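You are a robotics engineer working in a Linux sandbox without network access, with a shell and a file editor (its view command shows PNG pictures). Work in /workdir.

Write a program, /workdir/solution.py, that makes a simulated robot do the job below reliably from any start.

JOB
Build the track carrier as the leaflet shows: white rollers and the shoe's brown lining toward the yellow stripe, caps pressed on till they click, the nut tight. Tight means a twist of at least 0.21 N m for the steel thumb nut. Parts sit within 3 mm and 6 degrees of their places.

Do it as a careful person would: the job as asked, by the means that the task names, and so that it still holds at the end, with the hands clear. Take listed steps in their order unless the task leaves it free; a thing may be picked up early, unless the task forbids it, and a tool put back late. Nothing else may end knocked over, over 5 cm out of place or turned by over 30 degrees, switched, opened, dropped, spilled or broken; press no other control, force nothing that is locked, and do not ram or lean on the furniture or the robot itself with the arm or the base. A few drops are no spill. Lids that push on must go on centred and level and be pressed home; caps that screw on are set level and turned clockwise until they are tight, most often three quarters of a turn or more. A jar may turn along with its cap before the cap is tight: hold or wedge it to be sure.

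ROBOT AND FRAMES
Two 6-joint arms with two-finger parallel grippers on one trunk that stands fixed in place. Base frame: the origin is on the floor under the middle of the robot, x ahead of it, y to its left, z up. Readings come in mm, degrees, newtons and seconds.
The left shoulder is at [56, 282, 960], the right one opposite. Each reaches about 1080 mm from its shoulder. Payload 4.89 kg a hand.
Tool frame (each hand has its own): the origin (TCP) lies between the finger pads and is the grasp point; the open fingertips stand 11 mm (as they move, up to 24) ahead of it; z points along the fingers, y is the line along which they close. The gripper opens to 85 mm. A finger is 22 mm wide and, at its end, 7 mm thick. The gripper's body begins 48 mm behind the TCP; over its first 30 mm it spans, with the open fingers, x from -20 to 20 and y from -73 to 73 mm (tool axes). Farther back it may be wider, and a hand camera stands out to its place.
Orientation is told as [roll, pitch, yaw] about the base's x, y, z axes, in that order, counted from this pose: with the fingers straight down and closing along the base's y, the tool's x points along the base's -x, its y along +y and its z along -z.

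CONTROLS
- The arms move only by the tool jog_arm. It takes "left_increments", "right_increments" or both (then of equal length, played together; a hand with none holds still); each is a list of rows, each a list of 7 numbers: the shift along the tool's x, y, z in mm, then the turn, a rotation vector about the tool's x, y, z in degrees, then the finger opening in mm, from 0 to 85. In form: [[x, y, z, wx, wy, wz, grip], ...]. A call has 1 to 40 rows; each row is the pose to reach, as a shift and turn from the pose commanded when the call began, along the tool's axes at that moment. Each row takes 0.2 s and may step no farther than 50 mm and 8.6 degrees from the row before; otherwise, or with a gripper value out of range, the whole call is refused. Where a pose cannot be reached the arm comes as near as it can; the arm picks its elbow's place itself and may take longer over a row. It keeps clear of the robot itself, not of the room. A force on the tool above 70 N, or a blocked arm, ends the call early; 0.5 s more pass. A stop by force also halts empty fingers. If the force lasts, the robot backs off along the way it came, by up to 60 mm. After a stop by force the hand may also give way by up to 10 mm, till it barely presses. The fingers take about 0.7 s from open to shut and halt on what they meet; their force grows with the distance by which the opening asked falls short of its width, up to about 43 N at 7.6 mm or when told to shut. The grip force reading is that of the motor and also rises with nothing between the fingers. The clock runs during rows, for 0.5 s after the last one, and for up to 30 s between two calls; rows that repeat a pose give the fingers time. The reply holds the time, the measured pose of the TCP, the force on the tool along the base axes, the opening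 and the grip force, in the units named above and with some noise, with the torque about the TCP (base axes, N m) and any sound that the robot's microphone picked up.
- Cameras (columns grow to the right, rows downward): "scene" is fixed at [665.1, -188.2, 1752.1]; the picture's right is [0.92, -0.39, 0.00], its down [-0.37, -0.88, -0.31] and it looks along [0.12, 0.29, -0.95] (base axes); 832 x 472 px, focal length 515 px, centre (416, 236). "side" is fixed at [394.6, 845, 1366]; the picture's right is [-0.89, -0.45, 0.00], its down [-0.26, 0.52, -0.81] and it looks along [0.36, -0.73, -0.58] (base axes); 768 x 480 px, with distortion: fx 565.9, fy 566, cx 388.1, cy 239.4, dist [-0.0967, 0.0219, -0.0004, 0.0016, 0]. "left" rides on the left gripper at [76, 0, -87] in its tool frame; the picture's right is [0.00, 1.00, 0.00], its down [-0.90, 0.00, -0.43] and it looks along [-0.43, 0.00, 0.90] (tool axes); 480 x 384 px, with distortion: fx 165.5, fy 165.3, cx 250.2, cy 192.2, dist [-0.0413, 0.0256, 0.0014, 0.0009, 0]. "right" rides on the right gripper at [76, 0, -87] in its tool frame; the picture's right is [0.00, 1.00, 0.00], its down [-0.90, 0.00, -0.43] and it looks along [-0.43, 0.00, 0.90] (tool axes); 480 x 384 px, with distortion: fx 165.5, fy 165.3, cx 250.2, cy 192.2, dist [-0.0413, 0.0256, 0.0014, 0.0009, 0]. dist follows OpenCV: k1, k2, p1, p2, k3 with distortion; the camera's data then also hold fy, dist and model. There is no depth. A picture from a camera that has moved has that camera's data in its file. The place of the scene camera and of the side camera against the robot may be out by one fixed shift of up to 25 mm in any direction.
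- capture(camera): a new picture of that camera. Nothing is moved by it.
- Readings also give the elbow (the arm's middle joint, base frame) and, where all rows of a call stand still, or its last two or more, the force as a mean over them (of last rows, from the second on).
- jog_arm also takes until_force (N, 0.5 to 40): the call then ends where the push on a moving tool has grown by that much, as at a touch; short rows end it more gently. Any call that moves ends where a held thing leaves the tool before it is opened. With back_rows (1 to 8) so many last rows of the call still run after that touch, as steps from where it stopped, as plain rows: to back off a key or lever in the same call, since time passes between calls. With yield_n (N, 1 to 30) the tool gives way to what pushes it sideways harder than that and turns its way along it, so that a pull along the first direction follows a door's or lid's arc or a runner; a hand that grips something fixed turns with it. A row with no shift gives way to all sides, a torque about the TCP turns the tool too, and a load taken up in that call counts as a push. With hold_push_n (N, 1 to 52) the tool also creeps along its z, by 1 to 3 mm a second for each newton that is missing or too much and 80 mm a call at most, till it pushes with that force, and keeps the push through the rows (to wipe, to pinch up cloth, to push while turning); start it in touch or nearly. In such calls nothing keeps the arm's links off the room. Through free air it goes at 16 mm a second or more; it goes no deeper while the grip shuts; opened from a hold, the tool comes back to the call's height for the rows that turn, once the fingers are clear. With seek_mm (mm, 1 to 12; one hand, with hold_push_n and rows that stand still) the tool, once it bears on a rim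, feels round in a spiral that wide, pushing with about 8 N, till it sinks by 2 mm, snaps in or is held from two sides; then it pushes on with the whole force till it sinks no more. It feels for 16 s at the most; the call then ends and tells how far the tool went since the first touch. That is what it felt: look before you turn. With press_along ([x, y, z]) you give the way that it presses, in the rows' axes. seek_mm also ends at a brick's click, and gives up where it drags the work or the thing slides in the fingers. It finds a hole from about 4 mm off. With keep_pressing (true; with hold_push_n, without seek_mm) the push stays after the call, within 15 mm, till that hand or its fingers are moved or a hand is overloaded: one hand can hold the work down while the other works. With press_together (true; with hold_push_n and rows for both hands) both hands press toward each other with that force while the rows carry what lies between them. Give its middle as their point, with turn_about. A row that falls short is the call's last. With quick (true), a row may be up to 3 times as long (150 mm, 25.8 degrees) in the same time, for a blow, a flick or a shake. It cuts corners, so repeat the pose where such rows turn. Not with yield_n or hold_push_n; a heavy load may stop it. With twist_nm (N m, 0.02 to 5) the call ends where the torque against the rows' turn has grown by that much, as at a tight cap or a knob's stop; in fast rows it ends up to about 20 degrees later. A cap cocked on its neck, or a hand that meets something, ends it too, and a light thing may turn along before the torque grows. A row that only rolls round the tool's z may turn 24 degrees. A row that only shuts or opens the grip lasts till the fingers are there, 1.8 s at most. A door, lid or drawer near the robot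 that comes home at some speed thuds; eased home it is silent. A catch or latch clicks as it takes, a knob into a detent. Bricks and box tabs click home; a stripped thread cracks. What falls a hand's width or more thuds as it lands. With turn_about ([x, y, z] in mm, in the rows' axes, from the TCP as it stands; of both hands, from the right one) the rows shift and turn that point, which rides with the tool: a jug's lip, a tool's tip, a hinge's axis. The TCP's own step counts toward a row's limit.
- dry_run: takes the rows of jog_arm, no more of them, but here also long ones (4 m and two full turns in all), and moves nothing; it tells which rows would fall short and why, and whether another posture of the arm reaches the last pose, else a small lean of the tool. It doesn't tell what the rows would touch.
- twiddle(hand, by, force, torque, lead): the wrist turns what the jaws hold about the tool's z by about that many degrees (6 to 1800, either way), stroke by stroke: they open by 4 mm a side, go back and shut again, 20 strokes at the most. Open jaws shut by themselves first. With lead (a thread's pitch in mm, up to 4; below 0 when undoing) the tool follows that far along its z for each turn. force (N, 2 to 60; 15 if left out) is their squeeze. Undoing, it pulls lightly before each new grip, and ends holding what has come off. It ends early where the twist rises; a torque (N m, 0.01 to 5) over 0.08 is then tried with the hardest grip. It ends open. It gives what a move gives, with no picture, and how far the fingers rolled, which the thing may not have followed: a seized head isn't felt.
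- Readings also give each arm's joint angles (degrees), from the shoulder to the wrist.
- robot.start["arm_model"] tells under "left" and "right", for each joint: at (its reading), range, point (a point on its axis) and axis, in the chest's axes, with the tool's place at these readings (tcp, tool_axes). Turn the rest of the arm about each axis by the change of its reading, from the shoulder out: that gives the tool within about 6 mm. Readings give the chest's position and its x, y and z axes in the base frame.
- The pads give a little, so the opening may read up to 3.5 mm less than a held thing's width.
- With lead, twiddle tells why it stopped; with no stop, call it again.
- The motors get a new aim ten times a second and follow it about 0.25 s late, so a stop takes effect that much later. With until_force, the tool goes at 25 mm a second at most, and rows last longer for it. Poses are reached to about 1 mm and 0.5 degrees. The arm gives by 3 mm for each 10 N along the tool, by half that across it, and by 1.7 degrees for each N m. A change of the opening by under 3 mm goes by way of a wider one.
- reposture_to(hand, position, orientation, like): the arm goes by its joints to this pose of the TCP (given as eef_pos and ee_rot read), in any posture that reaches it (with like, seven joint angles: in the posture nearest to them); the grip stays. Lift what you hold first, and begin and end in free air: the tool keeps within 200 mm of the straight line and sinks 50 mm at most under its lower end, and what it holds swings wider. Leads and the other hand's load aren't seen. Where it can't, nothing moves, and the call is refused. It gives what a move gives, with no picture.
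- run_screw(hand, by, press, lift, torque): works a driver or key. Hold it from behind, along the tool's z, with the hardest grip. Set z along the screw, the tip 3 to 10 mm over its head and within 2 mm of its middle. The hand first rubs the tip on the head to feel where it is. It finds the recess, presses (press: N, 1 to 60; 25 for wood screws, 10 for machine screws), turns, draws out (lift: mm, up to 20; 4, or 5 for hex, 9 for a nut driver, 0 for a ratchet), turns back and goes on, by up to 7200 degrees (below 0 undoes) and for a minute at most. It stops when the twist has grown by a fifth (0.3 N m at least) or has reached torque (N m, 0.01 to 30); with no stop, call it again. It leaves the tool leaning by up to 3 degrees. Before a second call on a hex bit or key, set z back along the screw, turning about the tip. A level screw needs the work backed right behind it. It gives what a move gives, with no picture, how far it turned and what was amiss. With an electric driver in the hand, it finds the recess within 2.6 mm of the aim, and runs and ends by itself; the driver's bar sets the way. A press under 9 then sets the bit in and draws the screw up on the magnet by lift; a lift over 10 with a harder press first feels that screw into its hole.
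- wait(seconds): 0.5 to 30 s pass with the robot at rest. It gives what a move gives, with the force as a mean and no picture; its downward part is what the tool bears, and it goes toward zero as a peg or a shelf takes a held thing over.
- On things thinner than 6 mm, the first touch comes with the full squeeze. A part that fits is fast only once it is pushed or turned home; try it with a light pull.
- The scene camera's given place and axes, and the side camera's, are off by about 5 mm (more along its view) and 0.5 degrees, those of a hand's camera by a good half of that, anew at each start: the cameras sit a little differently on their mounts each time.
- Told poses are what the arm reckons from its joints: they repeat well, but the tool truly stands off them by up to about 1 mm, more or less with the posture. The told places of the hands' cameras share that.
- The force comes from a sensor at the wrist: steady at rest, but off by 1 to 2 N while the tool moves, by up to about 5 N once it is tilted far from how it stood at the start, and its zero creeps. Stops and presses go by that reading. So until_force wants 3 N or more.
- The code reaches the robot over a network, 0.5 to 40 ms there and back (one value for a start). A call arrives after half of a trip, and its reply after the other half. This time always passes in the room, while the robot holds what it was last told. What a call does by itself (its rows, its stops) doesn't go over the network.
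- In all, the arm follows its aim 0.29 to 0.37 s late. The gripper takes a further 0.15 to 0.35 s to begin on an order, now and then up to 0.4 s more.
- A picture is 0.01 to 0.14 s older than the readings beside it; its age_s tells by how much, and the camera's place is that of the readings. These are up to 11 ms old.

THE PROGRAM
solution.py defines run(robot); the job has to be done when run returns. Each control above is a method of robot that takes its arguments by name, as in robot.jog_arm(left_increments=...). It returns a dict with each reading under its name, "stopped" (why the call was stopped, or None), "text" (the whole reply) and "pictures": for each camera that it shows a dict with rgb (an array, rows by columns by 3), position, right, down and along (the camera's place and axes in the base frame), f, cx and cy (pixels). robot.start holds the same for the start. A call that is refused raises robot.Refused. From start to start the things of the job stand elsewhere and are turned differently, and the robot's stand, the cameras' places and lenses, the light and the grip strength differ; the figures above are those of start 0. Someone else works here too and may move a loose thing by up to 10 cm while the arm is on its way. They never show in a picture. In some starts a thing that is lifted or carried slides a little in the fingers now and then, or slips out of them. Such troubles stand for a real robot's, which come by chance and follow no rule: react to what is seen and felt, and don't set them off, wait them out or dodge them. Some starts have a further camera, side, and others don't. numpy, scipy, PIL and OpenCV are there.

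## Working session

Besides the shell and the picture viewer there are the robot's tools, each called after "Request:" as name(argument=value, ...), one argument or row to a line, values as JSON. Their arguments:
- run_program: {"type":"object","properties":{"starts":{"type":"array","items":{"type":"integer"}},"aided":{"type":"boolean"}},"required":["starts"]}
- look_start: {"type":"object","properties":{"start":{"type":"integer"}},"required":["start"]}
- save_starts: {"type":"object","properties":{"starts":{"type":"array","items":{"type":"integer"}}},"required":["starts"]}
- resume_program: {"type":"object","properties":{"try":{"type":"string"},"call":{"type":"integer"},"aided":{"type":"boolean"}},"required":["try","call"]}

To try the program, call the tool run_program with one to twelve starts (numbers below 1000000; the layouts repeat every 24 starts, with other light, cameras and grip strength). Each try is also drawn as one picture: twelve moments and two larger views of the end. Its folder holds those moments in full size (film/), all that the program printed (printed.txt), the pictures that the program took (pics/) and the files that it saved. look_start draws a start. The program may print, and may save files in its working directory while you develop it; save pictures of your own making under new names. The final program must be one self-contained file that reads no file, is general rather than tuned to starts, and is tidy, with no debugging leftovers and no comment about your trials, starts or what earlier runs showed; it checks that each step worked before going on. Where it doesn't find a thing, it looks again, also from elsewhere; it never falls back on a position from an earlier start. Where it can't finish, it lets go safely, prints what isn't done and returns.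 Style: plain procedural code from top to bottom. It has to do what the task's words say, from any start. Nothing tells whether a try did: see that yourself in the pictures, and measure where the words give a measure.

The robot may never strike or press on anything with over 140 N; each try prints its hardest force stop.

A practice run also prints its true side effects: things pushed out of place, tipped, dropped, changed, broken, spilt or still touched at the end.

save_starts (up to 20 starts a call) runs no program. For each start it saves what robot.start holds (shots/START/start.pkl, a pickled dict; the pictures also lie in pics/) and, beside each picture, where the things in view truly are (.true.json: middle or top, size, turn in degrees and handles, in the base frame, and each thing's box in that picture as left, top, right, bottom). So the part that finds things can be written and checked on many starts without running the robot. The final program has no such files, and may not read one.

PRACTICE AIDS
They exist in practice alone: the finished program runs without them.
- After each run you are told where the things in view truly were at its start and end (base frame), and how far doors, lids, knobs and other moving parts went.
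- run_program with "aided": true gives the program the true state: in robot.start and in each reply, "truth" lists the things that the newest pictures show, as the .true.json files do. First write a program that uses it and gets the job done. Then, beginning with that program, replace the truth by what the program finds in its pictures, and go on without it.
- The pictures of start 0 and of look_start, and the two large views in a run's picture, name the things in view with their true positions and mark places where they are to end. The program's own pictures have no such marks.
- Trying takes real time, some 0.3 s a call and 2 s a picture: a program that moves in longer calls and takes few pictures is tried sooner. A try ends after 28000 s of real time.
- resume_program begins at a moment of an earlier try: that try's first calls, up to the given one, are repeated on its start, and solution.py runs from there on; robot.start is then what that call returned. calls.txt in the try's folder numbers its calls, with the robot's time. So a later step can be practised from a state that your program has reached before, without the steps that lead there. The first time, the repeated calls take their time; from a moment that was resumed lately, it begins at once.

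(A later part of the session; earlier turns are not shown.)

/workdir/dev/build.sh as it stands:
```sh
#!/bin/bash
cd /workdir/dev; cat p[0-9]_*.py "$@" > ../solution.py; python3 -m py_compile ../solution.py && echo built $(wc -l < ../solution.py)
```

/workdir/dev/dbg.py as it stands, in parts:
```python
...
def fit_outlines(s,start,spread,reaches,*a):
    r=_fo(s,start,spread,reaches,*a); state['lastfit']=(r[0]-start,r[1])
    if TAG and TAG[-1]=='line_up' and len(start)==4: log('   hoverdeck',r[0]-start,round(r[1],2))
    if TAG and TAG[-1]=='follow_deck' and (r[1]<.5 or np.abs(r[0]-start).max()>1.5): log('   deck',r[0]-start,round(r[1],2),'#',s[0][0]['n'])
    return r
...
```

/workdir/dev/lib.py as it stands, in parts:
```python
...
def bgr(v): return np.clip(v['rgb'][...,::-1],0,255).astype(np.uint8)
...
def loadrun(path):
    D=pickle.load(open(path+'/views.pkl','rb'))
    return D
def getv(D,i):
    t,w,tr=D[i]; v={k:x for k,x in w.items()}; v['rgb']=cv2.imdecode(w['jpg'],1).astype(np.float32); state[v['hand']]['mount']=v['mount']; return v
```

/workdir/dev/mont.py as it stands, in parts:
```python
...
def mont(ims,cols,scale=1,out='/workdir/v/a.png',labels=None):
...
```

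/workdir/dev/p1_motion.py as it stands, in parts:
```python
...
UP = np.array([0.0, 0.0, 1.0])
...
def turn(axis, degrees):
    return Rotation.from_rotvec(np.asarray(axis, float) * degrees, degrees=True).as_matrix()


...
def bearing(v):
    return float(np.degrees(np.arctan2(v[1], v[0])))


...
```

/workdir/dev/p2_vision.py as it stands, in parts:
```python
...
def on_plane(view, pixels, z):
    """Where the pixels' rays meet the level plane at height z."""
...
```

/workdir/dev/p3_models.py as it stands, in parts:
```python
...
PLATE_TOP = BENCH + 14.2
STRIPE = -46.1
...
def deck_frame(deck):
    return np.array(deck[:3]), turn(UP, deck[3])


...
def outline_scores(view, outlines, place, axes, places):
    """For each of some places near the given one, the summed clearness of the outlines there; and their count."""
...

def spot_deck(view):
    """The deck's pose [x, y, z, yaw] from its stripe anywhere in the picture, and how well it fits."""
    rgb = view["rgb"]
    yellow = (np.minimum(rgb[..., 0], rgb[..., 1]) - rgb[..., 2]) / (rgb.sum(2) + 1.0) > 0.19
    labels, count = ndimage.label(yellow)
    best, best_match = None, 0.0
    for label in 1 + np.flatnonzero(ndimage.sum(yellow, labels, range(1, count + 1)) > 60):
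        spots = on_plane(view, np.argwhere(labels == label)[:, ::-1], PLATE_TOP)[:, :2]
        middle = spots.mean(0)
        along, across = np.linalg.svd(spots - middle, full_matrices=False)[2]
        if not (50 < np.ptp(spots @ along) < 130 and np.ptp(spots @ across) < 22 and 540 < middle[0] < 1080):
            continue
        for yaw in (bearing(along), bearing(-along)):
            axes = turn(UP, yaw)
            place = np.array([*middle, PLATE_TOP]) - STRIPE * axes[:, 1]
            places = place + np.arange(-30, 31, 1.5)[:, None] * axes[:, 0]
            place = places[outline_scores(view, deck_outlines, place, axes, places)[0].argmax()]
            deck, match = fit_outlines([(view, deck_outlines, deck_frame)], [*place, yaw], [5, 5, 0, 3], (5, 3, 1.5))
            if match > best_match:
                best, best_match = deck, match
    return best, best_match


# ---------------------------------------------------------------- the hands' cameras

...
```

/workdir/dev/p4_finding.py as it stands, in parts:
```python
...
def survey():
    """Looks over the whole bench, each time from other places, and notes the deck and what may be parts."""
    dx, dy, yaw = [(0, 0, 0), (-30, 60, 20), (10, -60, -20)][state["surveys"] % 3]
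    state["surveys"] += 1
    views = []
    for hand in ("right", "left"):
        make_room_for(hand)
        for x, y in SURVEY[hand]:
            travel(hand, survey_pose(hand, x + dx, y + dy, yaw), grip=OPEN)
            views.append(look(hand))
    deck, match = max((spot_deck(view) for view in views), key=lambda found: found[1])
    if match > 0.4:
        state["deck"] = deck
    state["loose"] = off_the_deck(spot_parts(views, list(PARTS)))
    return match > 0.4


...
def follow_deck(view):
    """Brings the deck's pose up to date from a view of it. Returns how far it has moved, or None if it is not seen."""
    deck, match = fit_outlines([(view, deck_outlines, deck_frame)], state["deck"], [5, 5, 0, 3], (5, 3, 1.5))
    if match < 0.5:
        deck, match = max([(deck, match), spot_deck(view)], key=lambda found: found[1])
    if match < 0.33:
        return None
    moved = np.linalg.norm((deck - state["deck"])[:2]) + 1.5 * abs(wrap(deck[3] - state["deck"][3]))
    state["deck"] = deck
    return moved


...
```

```bash
cd /workdir/dev; cat p6_handling.py dbg.py lib.py mont.py lay.py
```

```text
# ---------------------------------------------------------------- handling the parts

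def holding(grasp):
    return abs(reading(grasp["hand"], "opening") - PARTS[grasp["kind"]]["width"]) < 2.6


def let_go(hand, opening):
    move(hand, grip=opening, hold=1)
    rise(hand)


def told_error(view):
    """How far the tool's place in the pictures lies from the place that the arm reads."""
    return view["tcp"] - view["pose"][:3]


def seen_in_hand(grasp, view):
    """The held part's place in the tool's frame as this view shows it, and how well it fits there."""
    axes = turn(UP, view["pose"][3] + 180.0 * np.round(grasp["part_yaw"] / 180.0))
    place = view["tcp"] + view["axes"] @ grasp["offset"]
    part = fit_part(grasp["kind"], [view], place, axes, [3, 3, 0, 0, 0, 0], (5, 3, 1.5))
    return (part["place"] - view["tcp"]) @ view["axes"], part["match"]


def pick_up(part, grasp, exactly):
    """Takes the part and lifts it. Where it matters exactly how it is held, a last look comes first."""
    hand, (yaw, lean) = grasp["hand"], grasp["pose"][3:5]
    make_room_for(hand)
    place, error = part["place"], np.zeros(3)
    if exactly:
        view = view_of(hand, place, yaw, lean, lean=lean, grip=grasp["opening"])
        again = fit_part(part["kind"], [view], place, part["axes"], [3, 3, 0, 0, 0, 2 * (part["kind"] == "shoe")])
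        if again["match"] < 0.3 or np.linalg.norm(again["place"] - place) > 4.0:
            return False
        place, error = again["place"], told_error(view)
    pose = pose_holding(place - error, grasp["offset"], yaw, lean)
    stopped = travel(hand, shifted(pose, 26.0 * UP), grip=grasp["opening"]) or move(hand, pose, step=5.0, until_force=6.0)
    if stopped and np.linalg.norm((measured(hand) - pose)[:3]) > 2.5:
        rise(hand)
        return False
    move(hand, grip=0.0)
    if not holding(grasp):
        let_go(hand, max(grasp["opening"], min(OPEN, reading(hand, "opening") + 8.0)))
        return False
    offset = (place - error - reading(hand, "eef_pos")) @ tool_axes(yaw, lean)
    grasp["offset"][[0, 2]] = offset[[0, 2]]
    if exactly:
        grasp["first_seen"] = seen_in_hand(grasp, picture_from(hand))[0]
    rise(hand)
    if holding(grasp):
        forget(place)
    return holding(grasp)


def put_down(grasp):
    """Sets the held part down at the grasp's place on the bench."""
    hand = grasp["hand"]
    pose = pose_holding(grasp["place"] + grasp["height"] * UP, grasp["offset"], grasp["put_yaw"], grasp["put_lean"])
    travel(hand, shifted(pose, 14.0 * UP))
    if holding(grasp):
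        move(hand, shifted(pose, -1.0 * UP), step=2.5, until_force=4.0)
        remember(grasp["kind"], grasp["place"] + 8.0 * UP)
    let_go(hand, PARTS[grasp["kind"]]["width"] + 12.0)


def set_aside(grasp):
    """Puts a part that could not go on back on the bench."""
    rise("left")
    if holding(grasp):
        cost, grasp["put_yaw"], grasp["place"] = way_onto_bench(grasp, free_places(grasp["kind"]), heights())
        if not np.isfinite(cost):
            grasp["put_yaw"] = grasp["pose"][3]
            grasp["place"] = grasp["pose"][:3] + tool_axes(*grasp["pose"][3:]) @ grasp["offset"] - grasp["height"] * UP
        put_down(grasp)


def press(newtons, rows, **options):
    """Presses straight down with the left hand."""
    down = [float(v) for v in tool_axes(*state["left"]["pose"][3:]).T @ -UP]
    return move("left", hold=rows, hold_push_n=newtons, press_along=down, **options)


def line_up(grasp, spot):
    """Looks at the deck and at the held part, and brings the part over its pin. Returns the pose that seats it, or None."""
    kind, lean = grasp["kind"], grasp["put_lean"]
    for _ in range(4):
        view = view_of("left", on_deck(STUD), grasp["put_yaw"], lean + 10.0, lean=lean, height=TRAVEL)
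        moved = follow_deck(view) if holding(grasp) else None
        if moved is None:
            return None
        if moved > 4.0 or kind == "shoe":
            cost, grasp["put_yaw"] = way_onto_deck(grasp, spot, heights(pin=spot))
            if cost >= BLOCKED:
                return None
            if moved > 4.0:
                continue
        point = on_deck(spot, SEAT[kind] + PARTS[kind]["height"] / 2) - told_error(view)
        seated = pose_holding(point, grasp["offset"], grasp["put_yaw"], lean)
        travel("left", shifted(seated, (PIN_HEIGHT[spot] - SEAT[kind] + 7.0) * UP))
        view = picture_from("left")
        offset, match = seen_in_hand(grasp, view)
        if not holding(grasp) or np.linalg.norm(offset - grasp["first_seen"]) > 1.2:
            return None
        if fit_outlines([(view, deck_outlines, deck_frame)], state["deck"], [1, 1, 0, 0.5], (2,))[1] > 0.1:
            return seated
    return None


def slide_on(grasp, seated):
    """Lowers the part onto its pin, feeling for it where it bears on a rim. Tells whether it went all the way."""
    slack = {"cap": 4.0, "nut": 9.6}.get(grasp["kind"], 3.0)

    def home():
        return reading("left", "eef_pos")[2] < seated[2] + slack

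    for _ in range(3):
        lowest = at_height(state["left"]["pose"], seated[2] - 3.0)
        move("left", lowest, step=2.5, until_force=7.0)
        if home() or not holding(grasp):
            break
        press(8.0, 3, seek_mm=3.0)
        if home() or not holding(grasp):
            break
    return home() and holding(grasp)


def clicked():
    return "snap" in state["reply"]["text"] or "click" in state["reply"]["text"]


def click_cap():
    """Presses the held cap down until it clicks."""
    for newtons in (16.0, 22.0, 28.0):
        if clicked():
            return True
        press(newtons, 6)
    return clicked()


def tighten_nut(seated):
    """Runs the held nut down the stud until its twist reaches the torque. Tells whether it then sits on the shoe."""
    rolled = 0.0
    while rolled < 3000.0:
        reply = act("twiddle", hand="left", by=1080.0, force=15.0, torque=TORQUE, lead=THREAD_PITCH)
        state["left"].update(pose=measured("left"), grip=float(reading("left", "opening")))
        rolled += 1080.0
        if reply["stopped"]:
            break
    return bool(reply["stopped"]) and reading("left", "eef_pos")[2] < seated[2] + 4.0


def sits(kind, spot):
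    """Looks whether a part of this kind sits on this pin."""
    point = on_deck(spot, SEAT[kind] + PARTS[kind]["height"] / 2)
    yaw = state["left"]["pose"][3]
    view = view_of("left", on_deck(np.array(spot) / 2), yaw, 8.0, height=TRAVEL, grip=OPEN)
    follow_deck(view)
    point = on_deck(spot, SEAT[kind] + PARTS[kind]["height"] / 2)
    part = fit_part(kind, [view], point, deck_frame(state["deck"])[1], [3, 3, 0, 0, 0, 0])
    return part["match"] > 0.3 and np.linalg.norm(part["place"] - point) < 3.0


def put_on(grasp, spot):
    """Puts the held part on its pin and makes it fast. Where that fails, the part goes back to the bench."""
    kind = grasp["kind"]
    for _ in range(2):
        seated = line_up(grasp, spot)
        if seated is None:
            break
        if slide_on(grasp, seated):
            fast = click_cap() if kind == "cap" else tighten_nut(seated) if kind == "nut" else True
            move("left", at_height(state["left"]["pose"], reading("left", "eef_pos")[2] + 0.5))
            let_go("left", max(PARTS[kind]["width"] + 9.0, state["left"]["grip"]))
            return fast
        rise("left")
    set_aside(grasp)
    return False


def fit_on(kind, spot):
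    """One step of the leaflet: finds a part, brings it within reach and upright, and puts it on."""
    for _ in range(10):
        part = find(kind)
        if part is None:
            return False
        grasp = plan_mounting(part, spot)
        if grasp is None:
            grasp = plan_moving(part)
            if grasp is None:
                return False
            if pick_up(part, grasp, exactly=False):
                put_down(grasp)
        elif pick_up(part, grasp, exactly=True) and put_on(grasp, spot) and sits(kind, spot):
            return True
    return False


TORQUE, THREAD_PITCH = 0.3, 1.25


def run(robot):
    state.update(robot=robot, reply=robot.start, deck=None, loose=[], done=[], surveys=0, covered=np.full(MAP.shape[:2], 2))
    for hand in SHOULDER:
        state[hand] = {"grip": OPEN, "mount": np.zeros(6)}
        state[hand]["pose"] = measured(hand)
    measure_camera("left")
    measure_camera("right")
    if any(survey() and measure_deck() for _ in range(3)):
        for kind, spot in STEPS:
            if not fit_on(kind, spot):
                break
            state["done"].append((kind, spot))
    park("left")
    park("right")
    for kind, spot in STEPS[len(state["done"]):]:
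        print("Not done:", kind, "at", spot)


import pickle, time, traceback
np.set_printoptions(precision=1,suppress=True,linewidth=200)
DATA=[]; TAG=[]
KN={'grooved steel roller':'grooved roller','white roller':'white roller','red axle cap':'cap','green spring':'spring','steel thumb nut':'nut','belt shoe':'shoe','carrier deck':'deck'}
def log(*a):
    with open('log.txt','a') as f: print(f"{state['reply']['clock']:5.0f}",*a,file=f)
def tr_of(r):
    t=r.get('truth',[]); return t['things'] if isinstance(t,dict) else t
def near_truth(p,kind):
    c=[t for t in state.get('truth',[]) if KN.get(t['name'])==kind]
    return min(c,key=lambda t:np.linalg.norm(np.array(t['centre'])-p)) if c else None
def wrapf(name,after,before=None):
    f=globals()[name]
    def g(*a,**k):
        TAG.append(name)
        if before: before(*a,**k)
        try: r=f(*a,**k)
        finally: TAG.pop()
        if after: after(r,*a,**k)
        return r
    globals()[name]=g
def a_act(r,name,**k):
    if name=='capture': state['truth']=tr_of(r); return
    ex=[l for l in r['text'].split('\n') if not l.startswith(('left_','right_','clock','chest','left joints allow','right joints allow','stopped in','truth','strokes'))]
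    s=(r['stopped'] or '')
    if 'changed by as much' in s: s=''
    if s or ex: log('     !',TAG[-1:],s[:110],' '.join(ex)[:170])
wrapf('act',a_act)
def a_pic(v,h):
    w={k:x for k,x in v.items() if k!='rgb'}; w['jpg']=cv2.imencode('.png',np.clip(v['rgb'],0,255).astype(np.uint8))[1]; w['mount']=state[h]['mount'].copy(); w['deck']=state['deck']; w['clock']=state['reply']['clock']
    DATA.append((list(TAG),w,state['truth'])); v['n']=len(DATA)-1
wrapf('picture_from',a_pic)
wrapf('mount_from_fingers',lambda r,h,v:log('fingers',h,round(r,2),state[h]['mount'][:3]))
wrapf('mount_from_deck',lambda r,h,v:log('deckcal',round(r,2),state[h]['mount'],state['deck']))
wrapf('survey',lambda r:log('SURVEY',r,state['deck'],' '.join(f"{t['kind'][:2]}{t['likeness']:.2f}" for t in state['loose'] if t['likeness']>.3)))
def a_rec(p,kind,views,near,sup):
    t=near_truth(p['place'],kind)
    log('  seen',kind,p['place'],'tilt',round(tilt(p['axes'])),'m',round(p['match'],2),'sup',len(sup),'#',views[0]['n'],views[0]['hand'][0],('T',p['place']-t['centre'],t['tilt']) if t else '',[round(float(openness(p,views,e)),2) for e in(1,-1)] if kind=='cap' and tilt(p['axes'])>1 else '')
wrapf('recognise',a_rec)
wrapf('examine',lambda r,t:r is None and log('  REJECTED',t['kind'],t['place'],round(t['likeness'],2),'#',len(DATA)-3))
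def a_plan(g,part,*a):
    if g: log('  plan','mount' if a else 'MOVE',g['hand'][0],g['pose'][3:5],'->',round(g['put_yaw']),round(g['put_lean']),g.get('place',''),'off',g['offset'],'h',round(g['height'],1),'cost',round(g['cost']))
    elif not a: log('  NO PLAN')
wrapf('plan_mounting',a_plan); wrapf('plan_moving',a_plan)
wrapf('pick_up',lambda r,p,g,exactly:(not r) and log('  PICK FAILED',reading(g['hand'],'opening'),'#',len(DATA)-1))
def a_sih(r,g,v):
    t=near_truth(v['tcp'],g['kind']); tt=((np.array(t['centre'])-v['tcp'])@v['axes']-g['offset'],t['tilt']) if t else ''
    log('   hand',r[0]-g['offset'],round(r[1],2),'op',v['opening'],'#',v['n'],tt)
wrapf('seen_in_hand',a_sih)
_fo=fit_outlines
def fit_outlines(s,start,spread,reaches,*a):
    r=_fo(s,start,spread,reaches,*a); state['lastfit']=(r[0]-start,r[1])
    if TAG and TAG[-1]=='line_up' and len(start)==4: log('   hoverdeck',r[0]-start,round(r[1],2))
    if TAG and TAG[-1]=='follow_deck' and (r[1]<.5 or np.abs(r[0]-start).max()>1.5): log('   deck',r[0]-start,round(r[1],2),'#',s[0][0]['n'])
    return r
wrapf('follow_deck',lambda r,v:(r is None or r>4) and log('   DECK MOVED',r,state['deck']))
wrapf('spot_deck',None); wrapf('view_of',None); wrapf('put_down',None); wrapf('set_aside',lambda r,g:log('  SET ASIDE'))
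wrapf('line_up',lambda r,g,s:r is None and log('  LINE UP FAILED'))
def rel(g,seated): return (reading('left','eef_pos')-seated[:3])@turn(UP,seated[3])
def b_slide(g,seated): state['cur']=(g,seated); state['hov']=rel(g,seated)
wrapf('slide_on',lambda r,g,s:log('   slide',r,state['hov'][:2],'->',rel(g,s),'F',reading('left','ft_force')@turn(UP,s[3])),b_slide)
wrapf('press',lambda r,n,rows,**k:log('    press',n,k,rel(*state['cur']),'F',reading('left','ft_force')),lambda n,rows,**k:k and log('    BEARS',rel(*state['cur'])))
wrapf('tighten_nut',lambda r,s,*a:log('   tight',r,rel(None,s)))
def a_sits(r,kind,spot):
    t=near_truth(on_deck(spot,20),kind); log('   sits',r,state['lastfit'][0][:2]@turn(UP,state['deck'][3])[:2,:2],round(state['lastfit'][1],2),'#',len(DATA)-1,(t['foot_top_z'][0],t['tilt']) if t else '')
wrapf('sits',a_sits)
wrapf('fit_on',lambda r,k,s:r or log('STEP FAILED'),lambda k,s:log('STEP',k,s))
_run=run
def run(robot):
    t0=time.time()
    try: _run(robot)
    except Exception:
        log(traceback.format_exc()); print('CRASH')
    log('END done',len(state['done']),'pics',len(DATA),'real',round(time.time()-t0),'cpu',round(time.process_time()))
    print('done',len(state['done']))
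    pickle.dump(DATA,open('views.pkl','wb'))
import pickle,glob,sys,time,os
from mont import mont
for f in sorted(glob.glob('/workdir/dev/p[0-9]_*.py')): exec(compile(open(f).read(),f,'exec'))
np.set_printoptions(precision=2,suppress=True,linewidth=170)
state.update(left={'mount':np.zeros(6)},right={'mount':np.zeros(6)})
def load(path):
    D=pickle.load(open(path,'rb'))
    for e in D:
        v=e[1]; v['rgb']=v['rgb'].astype(np.float32); balance(v)
    return D
def bgr(v): return np.clip(v['rgb'][...,::-1],0,255).astype(np.uint8)
def draw(v,outl,place,axes,half=32,scale=5,centre=None,mount=None):
    c=project(v,np.array(place if centre is None else centre,float),mount).astype(int)
    hx,hy=(half,half) if np.isscalar(half) else half
    im=cv2.getRectSubPix(bgr(v),(2*hx+1,2*hy+1),(float(c[0]),float(c[1])))
    im=cv2.resize(im,None,fx=scale,fy=scale,interpolation=cv2.INTER_CUBIC)
    for name,P,T in outl((camera(v,mount)[0]-place)@axes):
        W=P@axes.T+place
        for u,s in zip(project(v,W,mount),in_sight(v,W)):
            q=(u-c+[hx,hy]+.5)*scale
            cv2.circle(im,(int(q[0]),int(q[1])),1,(0,255,255) if s else (255,0,255),-1)
    return im

def loadrun(path):
    D=pickle.load(open(path+'/views.pkl','rb'))
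    return D
def getv(D,i):
    t,w,tr=D[i]; v={k:x for k,x in w.items()}; v['rgb']=cv2.imdecode(w['jpg'],1).astype(np.float32); state[v['hand']]['mount']=v['mount']; return v
import sys,cv2,numpy as np
def mont(ims,cols,scale=1,out='/workdir/v/a.png',labels=None):
    o=[]
    for i,x in enumerate(ims):
        x=cv2.resize(x,None,fx=scale,fy=scale,interpolation=cv2.INTER_CUBIC) if scale!=1 else x.copy()
        if labels: cv2.putText(x,str(labels[i]),(3,14),0,0.5,(0,255,255),1)
        o.append(x)
    H=max(x.shape[0] for x in o);W=max(x.shape[1] for x in o)
    o=[np.pad(x,((0,H-x.shape[0]),(0,W-x.shape[1]),(0,0))) for x in o]
    while len(o)%cols:o.append(o[0]*0)
    cv2.imwrite(out,np.vstack([np.hstack(o[i:i+cols]) for i in range(0,len(o),cols)]))
exec(open('lib.py').read())
import json
SH={'carrier deck':'D','grooved steel roller':'G','white roller':'W','green spring':'S','belt shoe':'H','red axle cap':'C','steel thumb nut':'N','kit board':'B','leaflet':'L'}
def things(s):
    T={}
    for f in glob.glob(f'/workdir/shots/{s}/pics/*.true.json'):
        for t in json.load(open(f))['things']: T[(t['name'],tuple(t['centre']))]=t
    return list(T.values())
if __name__=='__main__':
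  for s in range(24):
    o=[]
    for t in sorted(things(s),key=lambda t:t['name']):
        k=SH.get(t['name'],t['name'])
        c=np.array(t['centre'])
        if k in 'BL': continue
        if k=='D':
            A=turn(UP,t['yaw']); bad=sum(not reachable('left',[*(c+A@[x,y,0])[:2],800,heading('left',c),0,0]) for x in(-80,80) for y in (-35,35))
            o.append(f"D({c[0]:.0f},{c[1]:.0f},{t['yaw']:.0f}) far{bad}")
        else:
            l=reachable('left',[*c[:2],770,heading('left',c),0,0]); r=reachable('right',[*c[:2],770,heading('right',c),0,0])
            if not l: o.append(f"{k}({c[0]:.0f},{c[1]:.0f}){'R' if r else '!'}")
    print(s,' '.join(o))
```

Request:
run_program(
  starts=[12],
  aided=true,
)

```text
start 12: the program ran to its end; ended at 313 s after 182 calls; force stops 0; side effects: none; picture: runs/010_start12/film.png
truly, at the start (base frame, mm): carrier deck middle [832.0, 122.0, 773.0], turned 92.0 degrees; grooved steel roller middle [695.0, 135.0, 748.0], turned 75.0 degrees; grooved steel roller middle [913.0, 483.0, 748.0], turned -44.0 degrees; white roller middle [598.0, 129.0, 748.0], turned -17.0 degrees; white roller middle [690.0, 468.0, 748.0], turned 25.0 degrees; green spring middle [628.0, 207.0, 752.0], turned -123.0 degrees; green spring middle [816.0, -266.0, 760.0], turned 46.0 degrees; belt shoe middle [694.0, 40.0, 747.0], turned 97.0 degrees; red axle cap middle [623.0, -114.0, 747.0], turned 31.0 degrees; red axle cap middle [821.0, -45.0, 747.0], turned 176.0 degrees; red axle cap middle [871.0, -139.0, 747.0], turned -75.0 degrees; red axle cap middle [830.0, -116.0, 755.0], turned -1.0 degrees; steel thumb nut middle [689.0, -137.0, 755.0], turned -102.0 degrees; kit board middle [756.0,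 -178.0, 744.0], turned -97.0 degrees; kit board middle [775.0, 340.0, 744.0], turned -90.0 degrees
truly, at the end (base frame, mm): carrier deck middle [832.0, 122.0, 773.0], turned 92.0 degrees; grooved steel roller middle [692.0, 162.0, 748.0], turned -128.0 degrees; grooved steel roller middle [913.0, 483.0, 748.0], turned -44.0 degrees; white roller middle [598.0, 129.0, 748.0], turned -17.0 degrees; white roller middle [690.0, 468.0, 748.0], turned 25.0 degrees; green spring middle [628.0, 207.0, 752.0], turned -123.0 degrees; green spring middle [816.0, -266.0, 760.0], turned 46.0 degrees; belt shoe middle [694.0, 40.0, 747.0], turned 97.0 degrees; red axle cap middle [623.0, -114.0, 747.0], turned 31.0 degrees; red axle cap middle [821.0, -45.0, 747.0], turned 176.0 degrees; red axle cap middle [871.0, -139.0, 747.0], turned -75.0 degrees; red axle cap middle [830.0, -116.0, 755.0], turned -1.0 degrees; steel thumb nut middle [689.0, -137.0, 755.0], turned -102.0 degrees; kit board middle [775.0, 340.0, 744.0], turned -90.0 degrees; blue sensor carton middle [695.0, -790.0, 749.0], turned -6.0 degrees; yellow bracket carton middle [800.0, -790.0, 749.0], turned 7.0 degrees
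Not done: grooved roller at (-80.0, 34.0)
Not done: grooved roller at (80.0, 34.0)
Not done: white roller at (-80.0, -34.0)
Not done: white roller at (80.0, -34.0)
Not done: cap at (-80.0, 34.0)
Not done: cap at (80.0, 34.0)
Not done: cap at (-80.0, -34.0)
Not done: cap at (80.0, -34.0)
Not done: spring at (-35.0, 0.0)
Not done: spring at (35.0, 0.0)
Not done: shoe at (0.0, 0.0)
Not done: nut at (0.0, 0.0)
done 0
```

```bash
cd /workdir; cat runs/010_start12/log.txt | head -70
```

```text
   10 fingers left 0.85 [-2.   1.1  2.1]
   18 fingers right 0.9 [-5.1 -0.3  0.9]
   40 SURVEY True [920.6 125.4 754.2 -87.8] sh0.99 wh0.99 wh0.98 ca0.98 ca0.97 ca0.97 gr0.95 ca0.92 sp0.89 sp0.89 wh0.89 nu0.83 gr0.74 wh0.71 sp0.60 nu0.60 wh0.57 sh0.56 wh0.55 wh0.53 wh0.52 wh0.48 sh0.44 nu0.40 nu0.38 wh0.38 nu0.37 wh0.37 wh0.37 wh0.37 wh0.37 wh0.37 wh0.37 nu0.35 wh0.35 wh0.35 wh0.35 nu0.34 nu0.30 nu0.30
   59    deck [2.9 1.2 0.  0.4] 0.47 # 16
   59 deckcal 0.59 [-1.3  1.5  2.9 -0.4 -0.   0.4] [923.  126.7 754.2 -87.8]
   59 STEP grooved roller (-80.0, 34.0)
   68   seen grooved roller [695.2 135.5 748. ] tilt 0 m 0.66 sup 1 # 17 l ('T', array([0.2, 0.5, 0. ]), 0) 
   68   plan MOVE l [-55.   0.] -> -7 0 [632.5 280.  740. ] off [ 0.   0.  16.8] h 8.0 cost 5
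   94   seen grooved roller [632.4 281.  748. ] tilt 0 m 0.6 sup 1 # 20 l ('T', array([0.4, 1. , 0. ]), 0) 
   94   plan MOVE l [-18.5   0. ] -> -17 0 [692.5 162.5 740. ] off [ 0.   0.  16.8] h 8.0 cost 2
  118   seen grooved roller [693.2 162.8 748. ] tilt 0 m 0.64 sup 1 # 23 l ('T', array([0.2, 0.8, 0. ]), 0) 
  118   plan MOVE l [-28.8   0. ] -> -6 0 [632.5 282.5 740. ] off [ 0.   0.  16.8] h 8.0 cost 3
  143   seen grooved roller [632.  284.2 748. ] tilt 0 m 0.61 sup 1 # 26 l ('T', array([0. , 1.2, 0. ]), 0) 
  143   plan MOVE l [-30.2   0. ] -> -17 0 [695.  162.5 740. ] off [ 0.   0.  16.8] h 8.0 cost 3
  168   seen grooved roller [695.9 162.6 748. ] tilt 0 m 0.63 sup 1 # 29 l ('T', array([-0.1,  0.6,  0. ]), 0) 
  168   plan MOVE l [-28.8   0. ] -> -6 0 [632.5 290.  740. ] off [ 0.   0.  16.8] h 8.0 cost 3
  192   seen grooved roller [631.6 290.8 748. ] tilt 0 m 0.58 sup 1 # 32 l ('T', array([-0.4,  0.8,  0. ]), 0) 
  192   plan MOVE l [-17.5   0. ] -> -17 0 [692.5 162.5 740. ] off [ 0.   0.  16.8] h 8.0 cost 3
  217   seen grooved roller [693.6 163.5 748. ] tilt 0 m 0.65 sup 1 # 35 l ('T', array([-0.4,  1.5,  0. ]), 0) 
  217   plan MOVE l [-28.7   0. ] -> -6 0 [632.5 282.5 740. ] off [ 0.   0.  16.8] h 8.0 cost 3
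  242   seen grooved roller [632.9 283.7 748. ] tilt 0 m 0.61 sup 1 # 38 l ('T', array([-0.1,  0.7,  0. ]), 0) 
  242   plan MOVE l [-18.2   0. ] -> -17 0 [692.5 162.5 740. ] off [ 0.   0.  16.8] h 8.0 cost 2
  266   seen grooved roller [694.1 163.6 748. ] tilt 0 m 0.61 sup 1 # 41 l ('T', array([0.1, 0.6, 0. ]), 0) 
  266   plan MOVE l [-28.7   0. ] -> -6 0 [632.5 282.5 740. ] off [ 0.   0.  16.8] h 8.0 cost 3
  291   seen grooved roller [631.9 283.1 748. ] tilt 0 m 0.57 sup 1 # 44 l ('T', array([-0.1,  1.1,  0. ]), 0) 
  291   plan MOVE l [-18.3   0. ] -> -17 0 [692.5 162.5 740. ] off [ 0.   0.  16.8] h 8.0 cost 2
  308 STEP FAILED
  313 END done 0 pics 47 real 327 cpu 41
```

```bash
cd /workdir/dev; cat > q.py <<'E'
exec(open('lib.py').read())
D=loadrun('/workdir/runs/010_start12')
ims=[];lab=[]
for i in range(4,17):
    v=getv(D,i)
    d,m=spot_deck(v)
    print(i,d,round(m,2))
    if d is not None: ims.append(bgr(v)); lab.append(i)
mont(ims[:9],3,labels=lab)
E
python q.py
```

```text
4 [920.59 125.39 754.2  -87.82] 0.92
5 None 0.0
6 [828.93 121.92 754.2   92.22] 0.77
7 None 0.0
8 [924.45 126.71 754.2  -87.49] 0.87
9 [832.43 122.29 754.2   91.95] 0.79
10 [830.67 121.93 754.2   92.65] 0.75
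11 [923.45 127.34 754.2  -87.13] 0.8
12 [830.69 123.51 754.2   92.71] 0.73
13 [830.   122.71 754.2   92.54] 0.78
14 [830.47 121.91 754.2   92.57] 0.79
15 [831.19 122.3  754.2   92.5 ] 0.77
16 None 0.0
```

View /workdir/v/a.png

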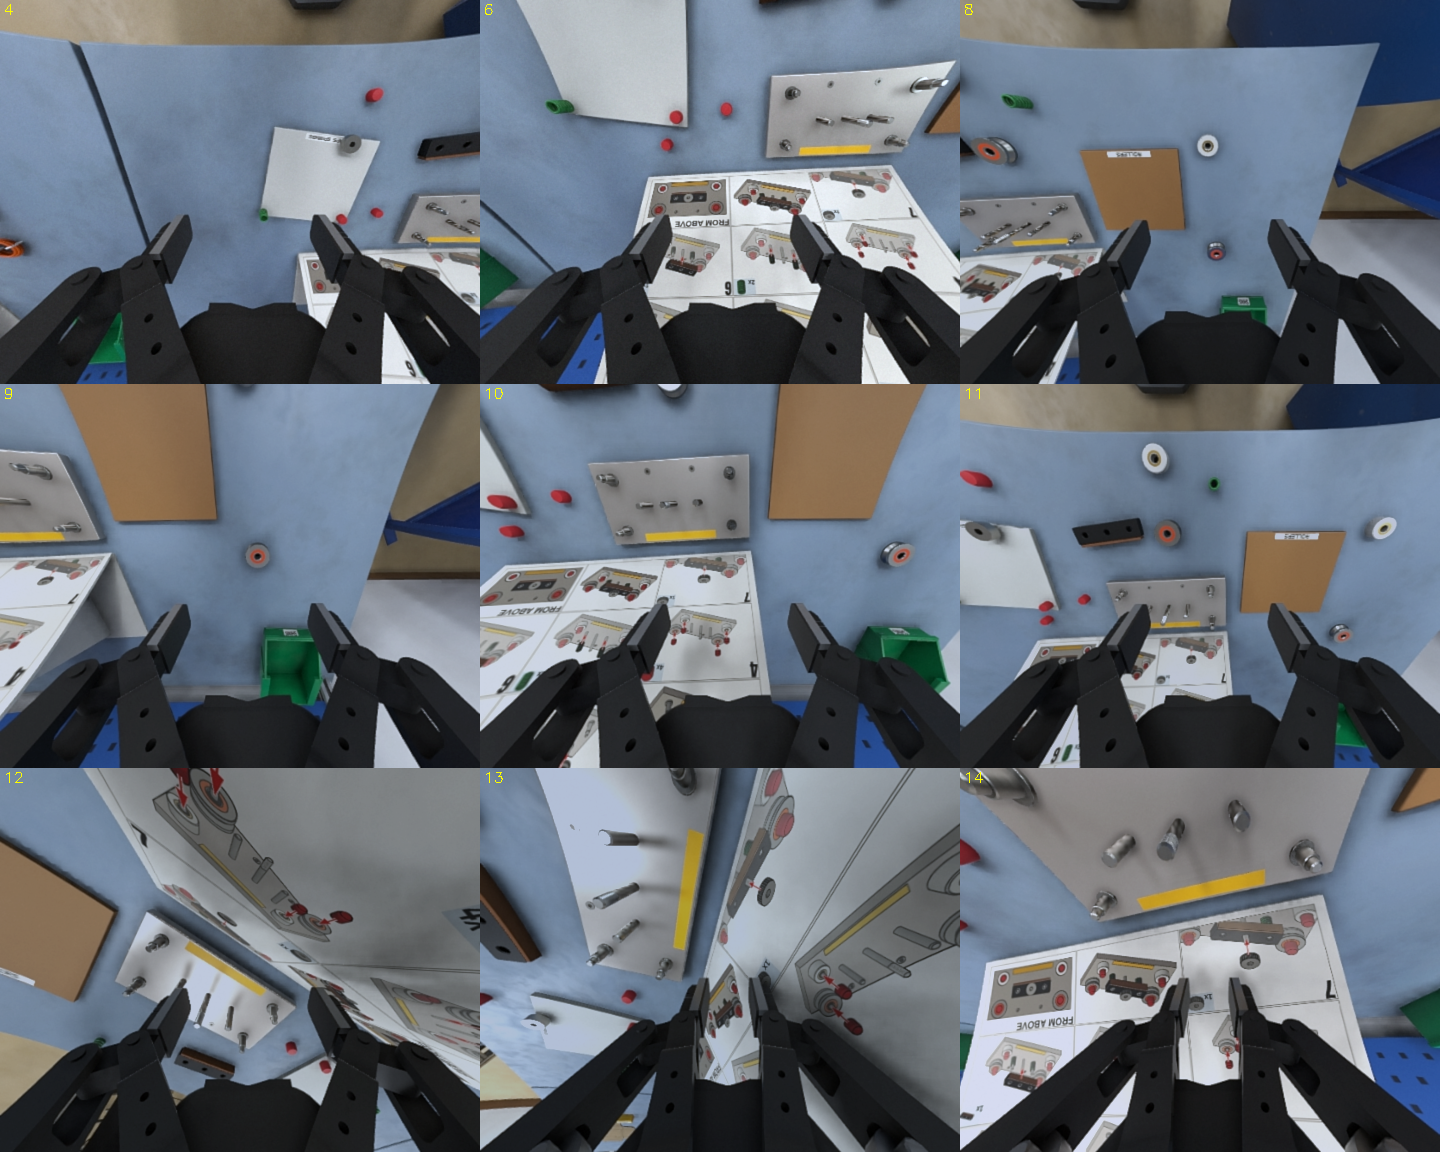

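```bash
cd /workdir/dev; python - <<'E'
import re
s=open('p3_models.py').read()
a=s.index('def spot_deck(view):'); b=s.index("# ---------------------------------------------------------------- the hands' cameras")
s=s[:a]+'''def stripes(view):
    """The middles and the directions of the yellow patches that may be the deck's stripe."""
    rgb = view["rgb"]
    yellow = (np.minimum(rgb[..., 0], rgb[..., 1]) - rgb[..., 2]) / (rgb.sum(2) + 1.0) > 0.19
    labels, count = ndimage.label(yellow)
    for label in 1 + np.flatnonzero(ndimage.sum(yellow, labels, range(1, count + 1)) > 60):
        spots = on_plane(view, np.argwhere(labels == label)[:, ::-1], PLATE_TOP)
        middle = spots.mean(0)
        along, across = np.linalg.svd(spots - middle, full_matrices=False)[2][:2]
        if 50 < np.ptp(spots @ along) < 130 and np.ptp(spots @ across) < 22 and 540 < middle[0] < 1080:
            yield from ((middle, bearing(along)), (middle, bearing(-along)))


def spot_deck(views):
    """The deck's pose [x, y, z, yaw] that puts most of its outline on edges in one of the views, and how well it fits."""
    found = [(0.0, None, 0.0)]
    for view in views:
        for middle, yaw in stripes(view):
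            axes = turn(UP, yaw)
            place = middle - STRIPE * axes[:, 1]
            places = place + np.arange(-30, 31, 1.5)[:, None] * axes[:, 0]
            place = places[outline_scores(view, deck_outlines, place, axes, places)[0].argmax()]
            deck, match = fit_outlines([(view, deck_outlines, deck_frame)], [*place, yaw], [5, 5, 0, 3], (5, 3, 1.5))
            found.append((outline_scores(view, deck_outlines, *deck_frame(deck), deck[None, :3])[0][0], deck, match))
    return max(found, key=lambda entry: entry[0])[1:]


'''+s[b:]
open('p3_models.py','w').write(s)
s=open('p4_finding.py').read()
s=s.replace("deck, match = max((spot_deck(view) for view in views), key=lambda found: found[1])","deck, match = spot_deck(views)")
s=s.replace("spot_deck(view)]","spot_deck([view])]")
open('p4_finding.py','w').write(s)
E
cat > q.py <<'E'
exec(open('lib.py').read())
D=loadrun('/workdir/runs/010_start12')
for i in range(4,17):
    v=getv(D,i)
    d,m=spot_deck([v])
    print(i,d,round(m,2))
E
python q.py; ./build.sh dbg.py
```

```text
4 [828.46 121.94 754.2   92.07] 0.91
5 None 0.0
6 [828.93 121.92 754.2   92.22] 0.77
7 None 0.0
8 [832.3  123.31 754.2   92.33] 0.87
9 [832.43 122.29 754.2   91.95] 0.79
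10 [830.67 121.93 754.2   92.65] 0.75
11 [831.32 123.52 754.2   92.86] 0.77
12 [830.69 123.51 754.2   92.71] 0.73
13 [830.   122.71 754.2   92.54] 0.78
14 [830.47 121.91 754.2   92.57] 0.79
15 [831.19 122.3  754.2   92.5 ] 0.77
16 None 0.0
built 1366
```

Request:
run_program(
  starts=[12],
  aided=true,
)

```text
start 12: the program ran to its end; ended at 734 s after 376 calls; force stops 0; side effects: none; picture: runs/011_start12/film.png
truly, at the start (base frame, mm): carrier deck middle [832.0, 122.0, 773.0], turned 92.0 degrees; grooved steel roller middle [695.0, 135.0, 748.0], turned 75.0 degrees; grooved steel roller middle [913.0, 483.0, 748.0], turned -44.0 degrees; white roller middle [598.0, 129.0, 748.0], turned -17.0 degrees; white roller middle [690.0, 468.0, 748.0], turned 25.0 degrees; green spring middle [628.0, 207.0, 752.0], turned -123.0 degrees; green spring middle [816.0, -266.0, 760.0], turned 46.0 degrees; belt shoe middle [694.0, 40.0, 747.0], turned 97.0 degrees; red axle cap middle [623.0, -114.0, 747.0], turned 31.0 degrees; red axle cap middle [821.0, -45.0, 747.0], turned 176.0 degrees; red axle cap middle [871.0, -139.0, 747.0], turned -75.0 degrees; red axle cap middle [830.0, -116.0, 755.0], turned -1.0 degrees; steel thumb nut middle [689.0, -137.0, 755.0], turned -102.0 degrees; kit board middle [756.0, -178.0, 744.0], turned -97.0 degrees; kit board middle [775.0, 340.0, 744.0], turned -90.0 degrees
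truly, at the end (base frame, mm): carrier deck middle [833.0, 125.0, 773.0], turned 93.0 degrees; grooved steel roller middle [803.0, 43.0, 765.0], turned 130.0 degrees; grooved steel roller middle [795.0, 203.0, 765.0], turned -76.0 degrees; white roller middle [871.0, 46.0, 765.0], turned 21.0 degrees; white roller middle [863.0, 206.0, 765.0], turned 16.0 degrees; green spring middle [831.0, 160.0, 766.0], turned -160.0 degrees; green spring middle [834.0, 89.0, 766.0], turned 32.0 degrees; belt shoe middle [835.0, 124.0, 785.0], turned 93.0 degrees; red axle cap middle [795.0, 203.0, 781.0], turned 61.0 degrees; red axle cap middle [863.0, 206.0, 781.0], turned -168.0 degrees; red axle cap middle [871.0, 46.0, 781.0], turned -64.0 degrees; red axle cap middle [803.0, 43.0, 781.0], turned 6.0 degrees; steel thumb nut middle [833.0, 125.0, 799.0], turned -112.0 degrees; kit board middle [775.0, 340.0, 744.0], turned -90.0 degrees; blue sensor carton middle [695.0, -790.0, 749.0], turned -6.0 degrees; yellow bracket carton middle [800.0, -790.0, 749.0], turned 7.0 degrees
done 12
```

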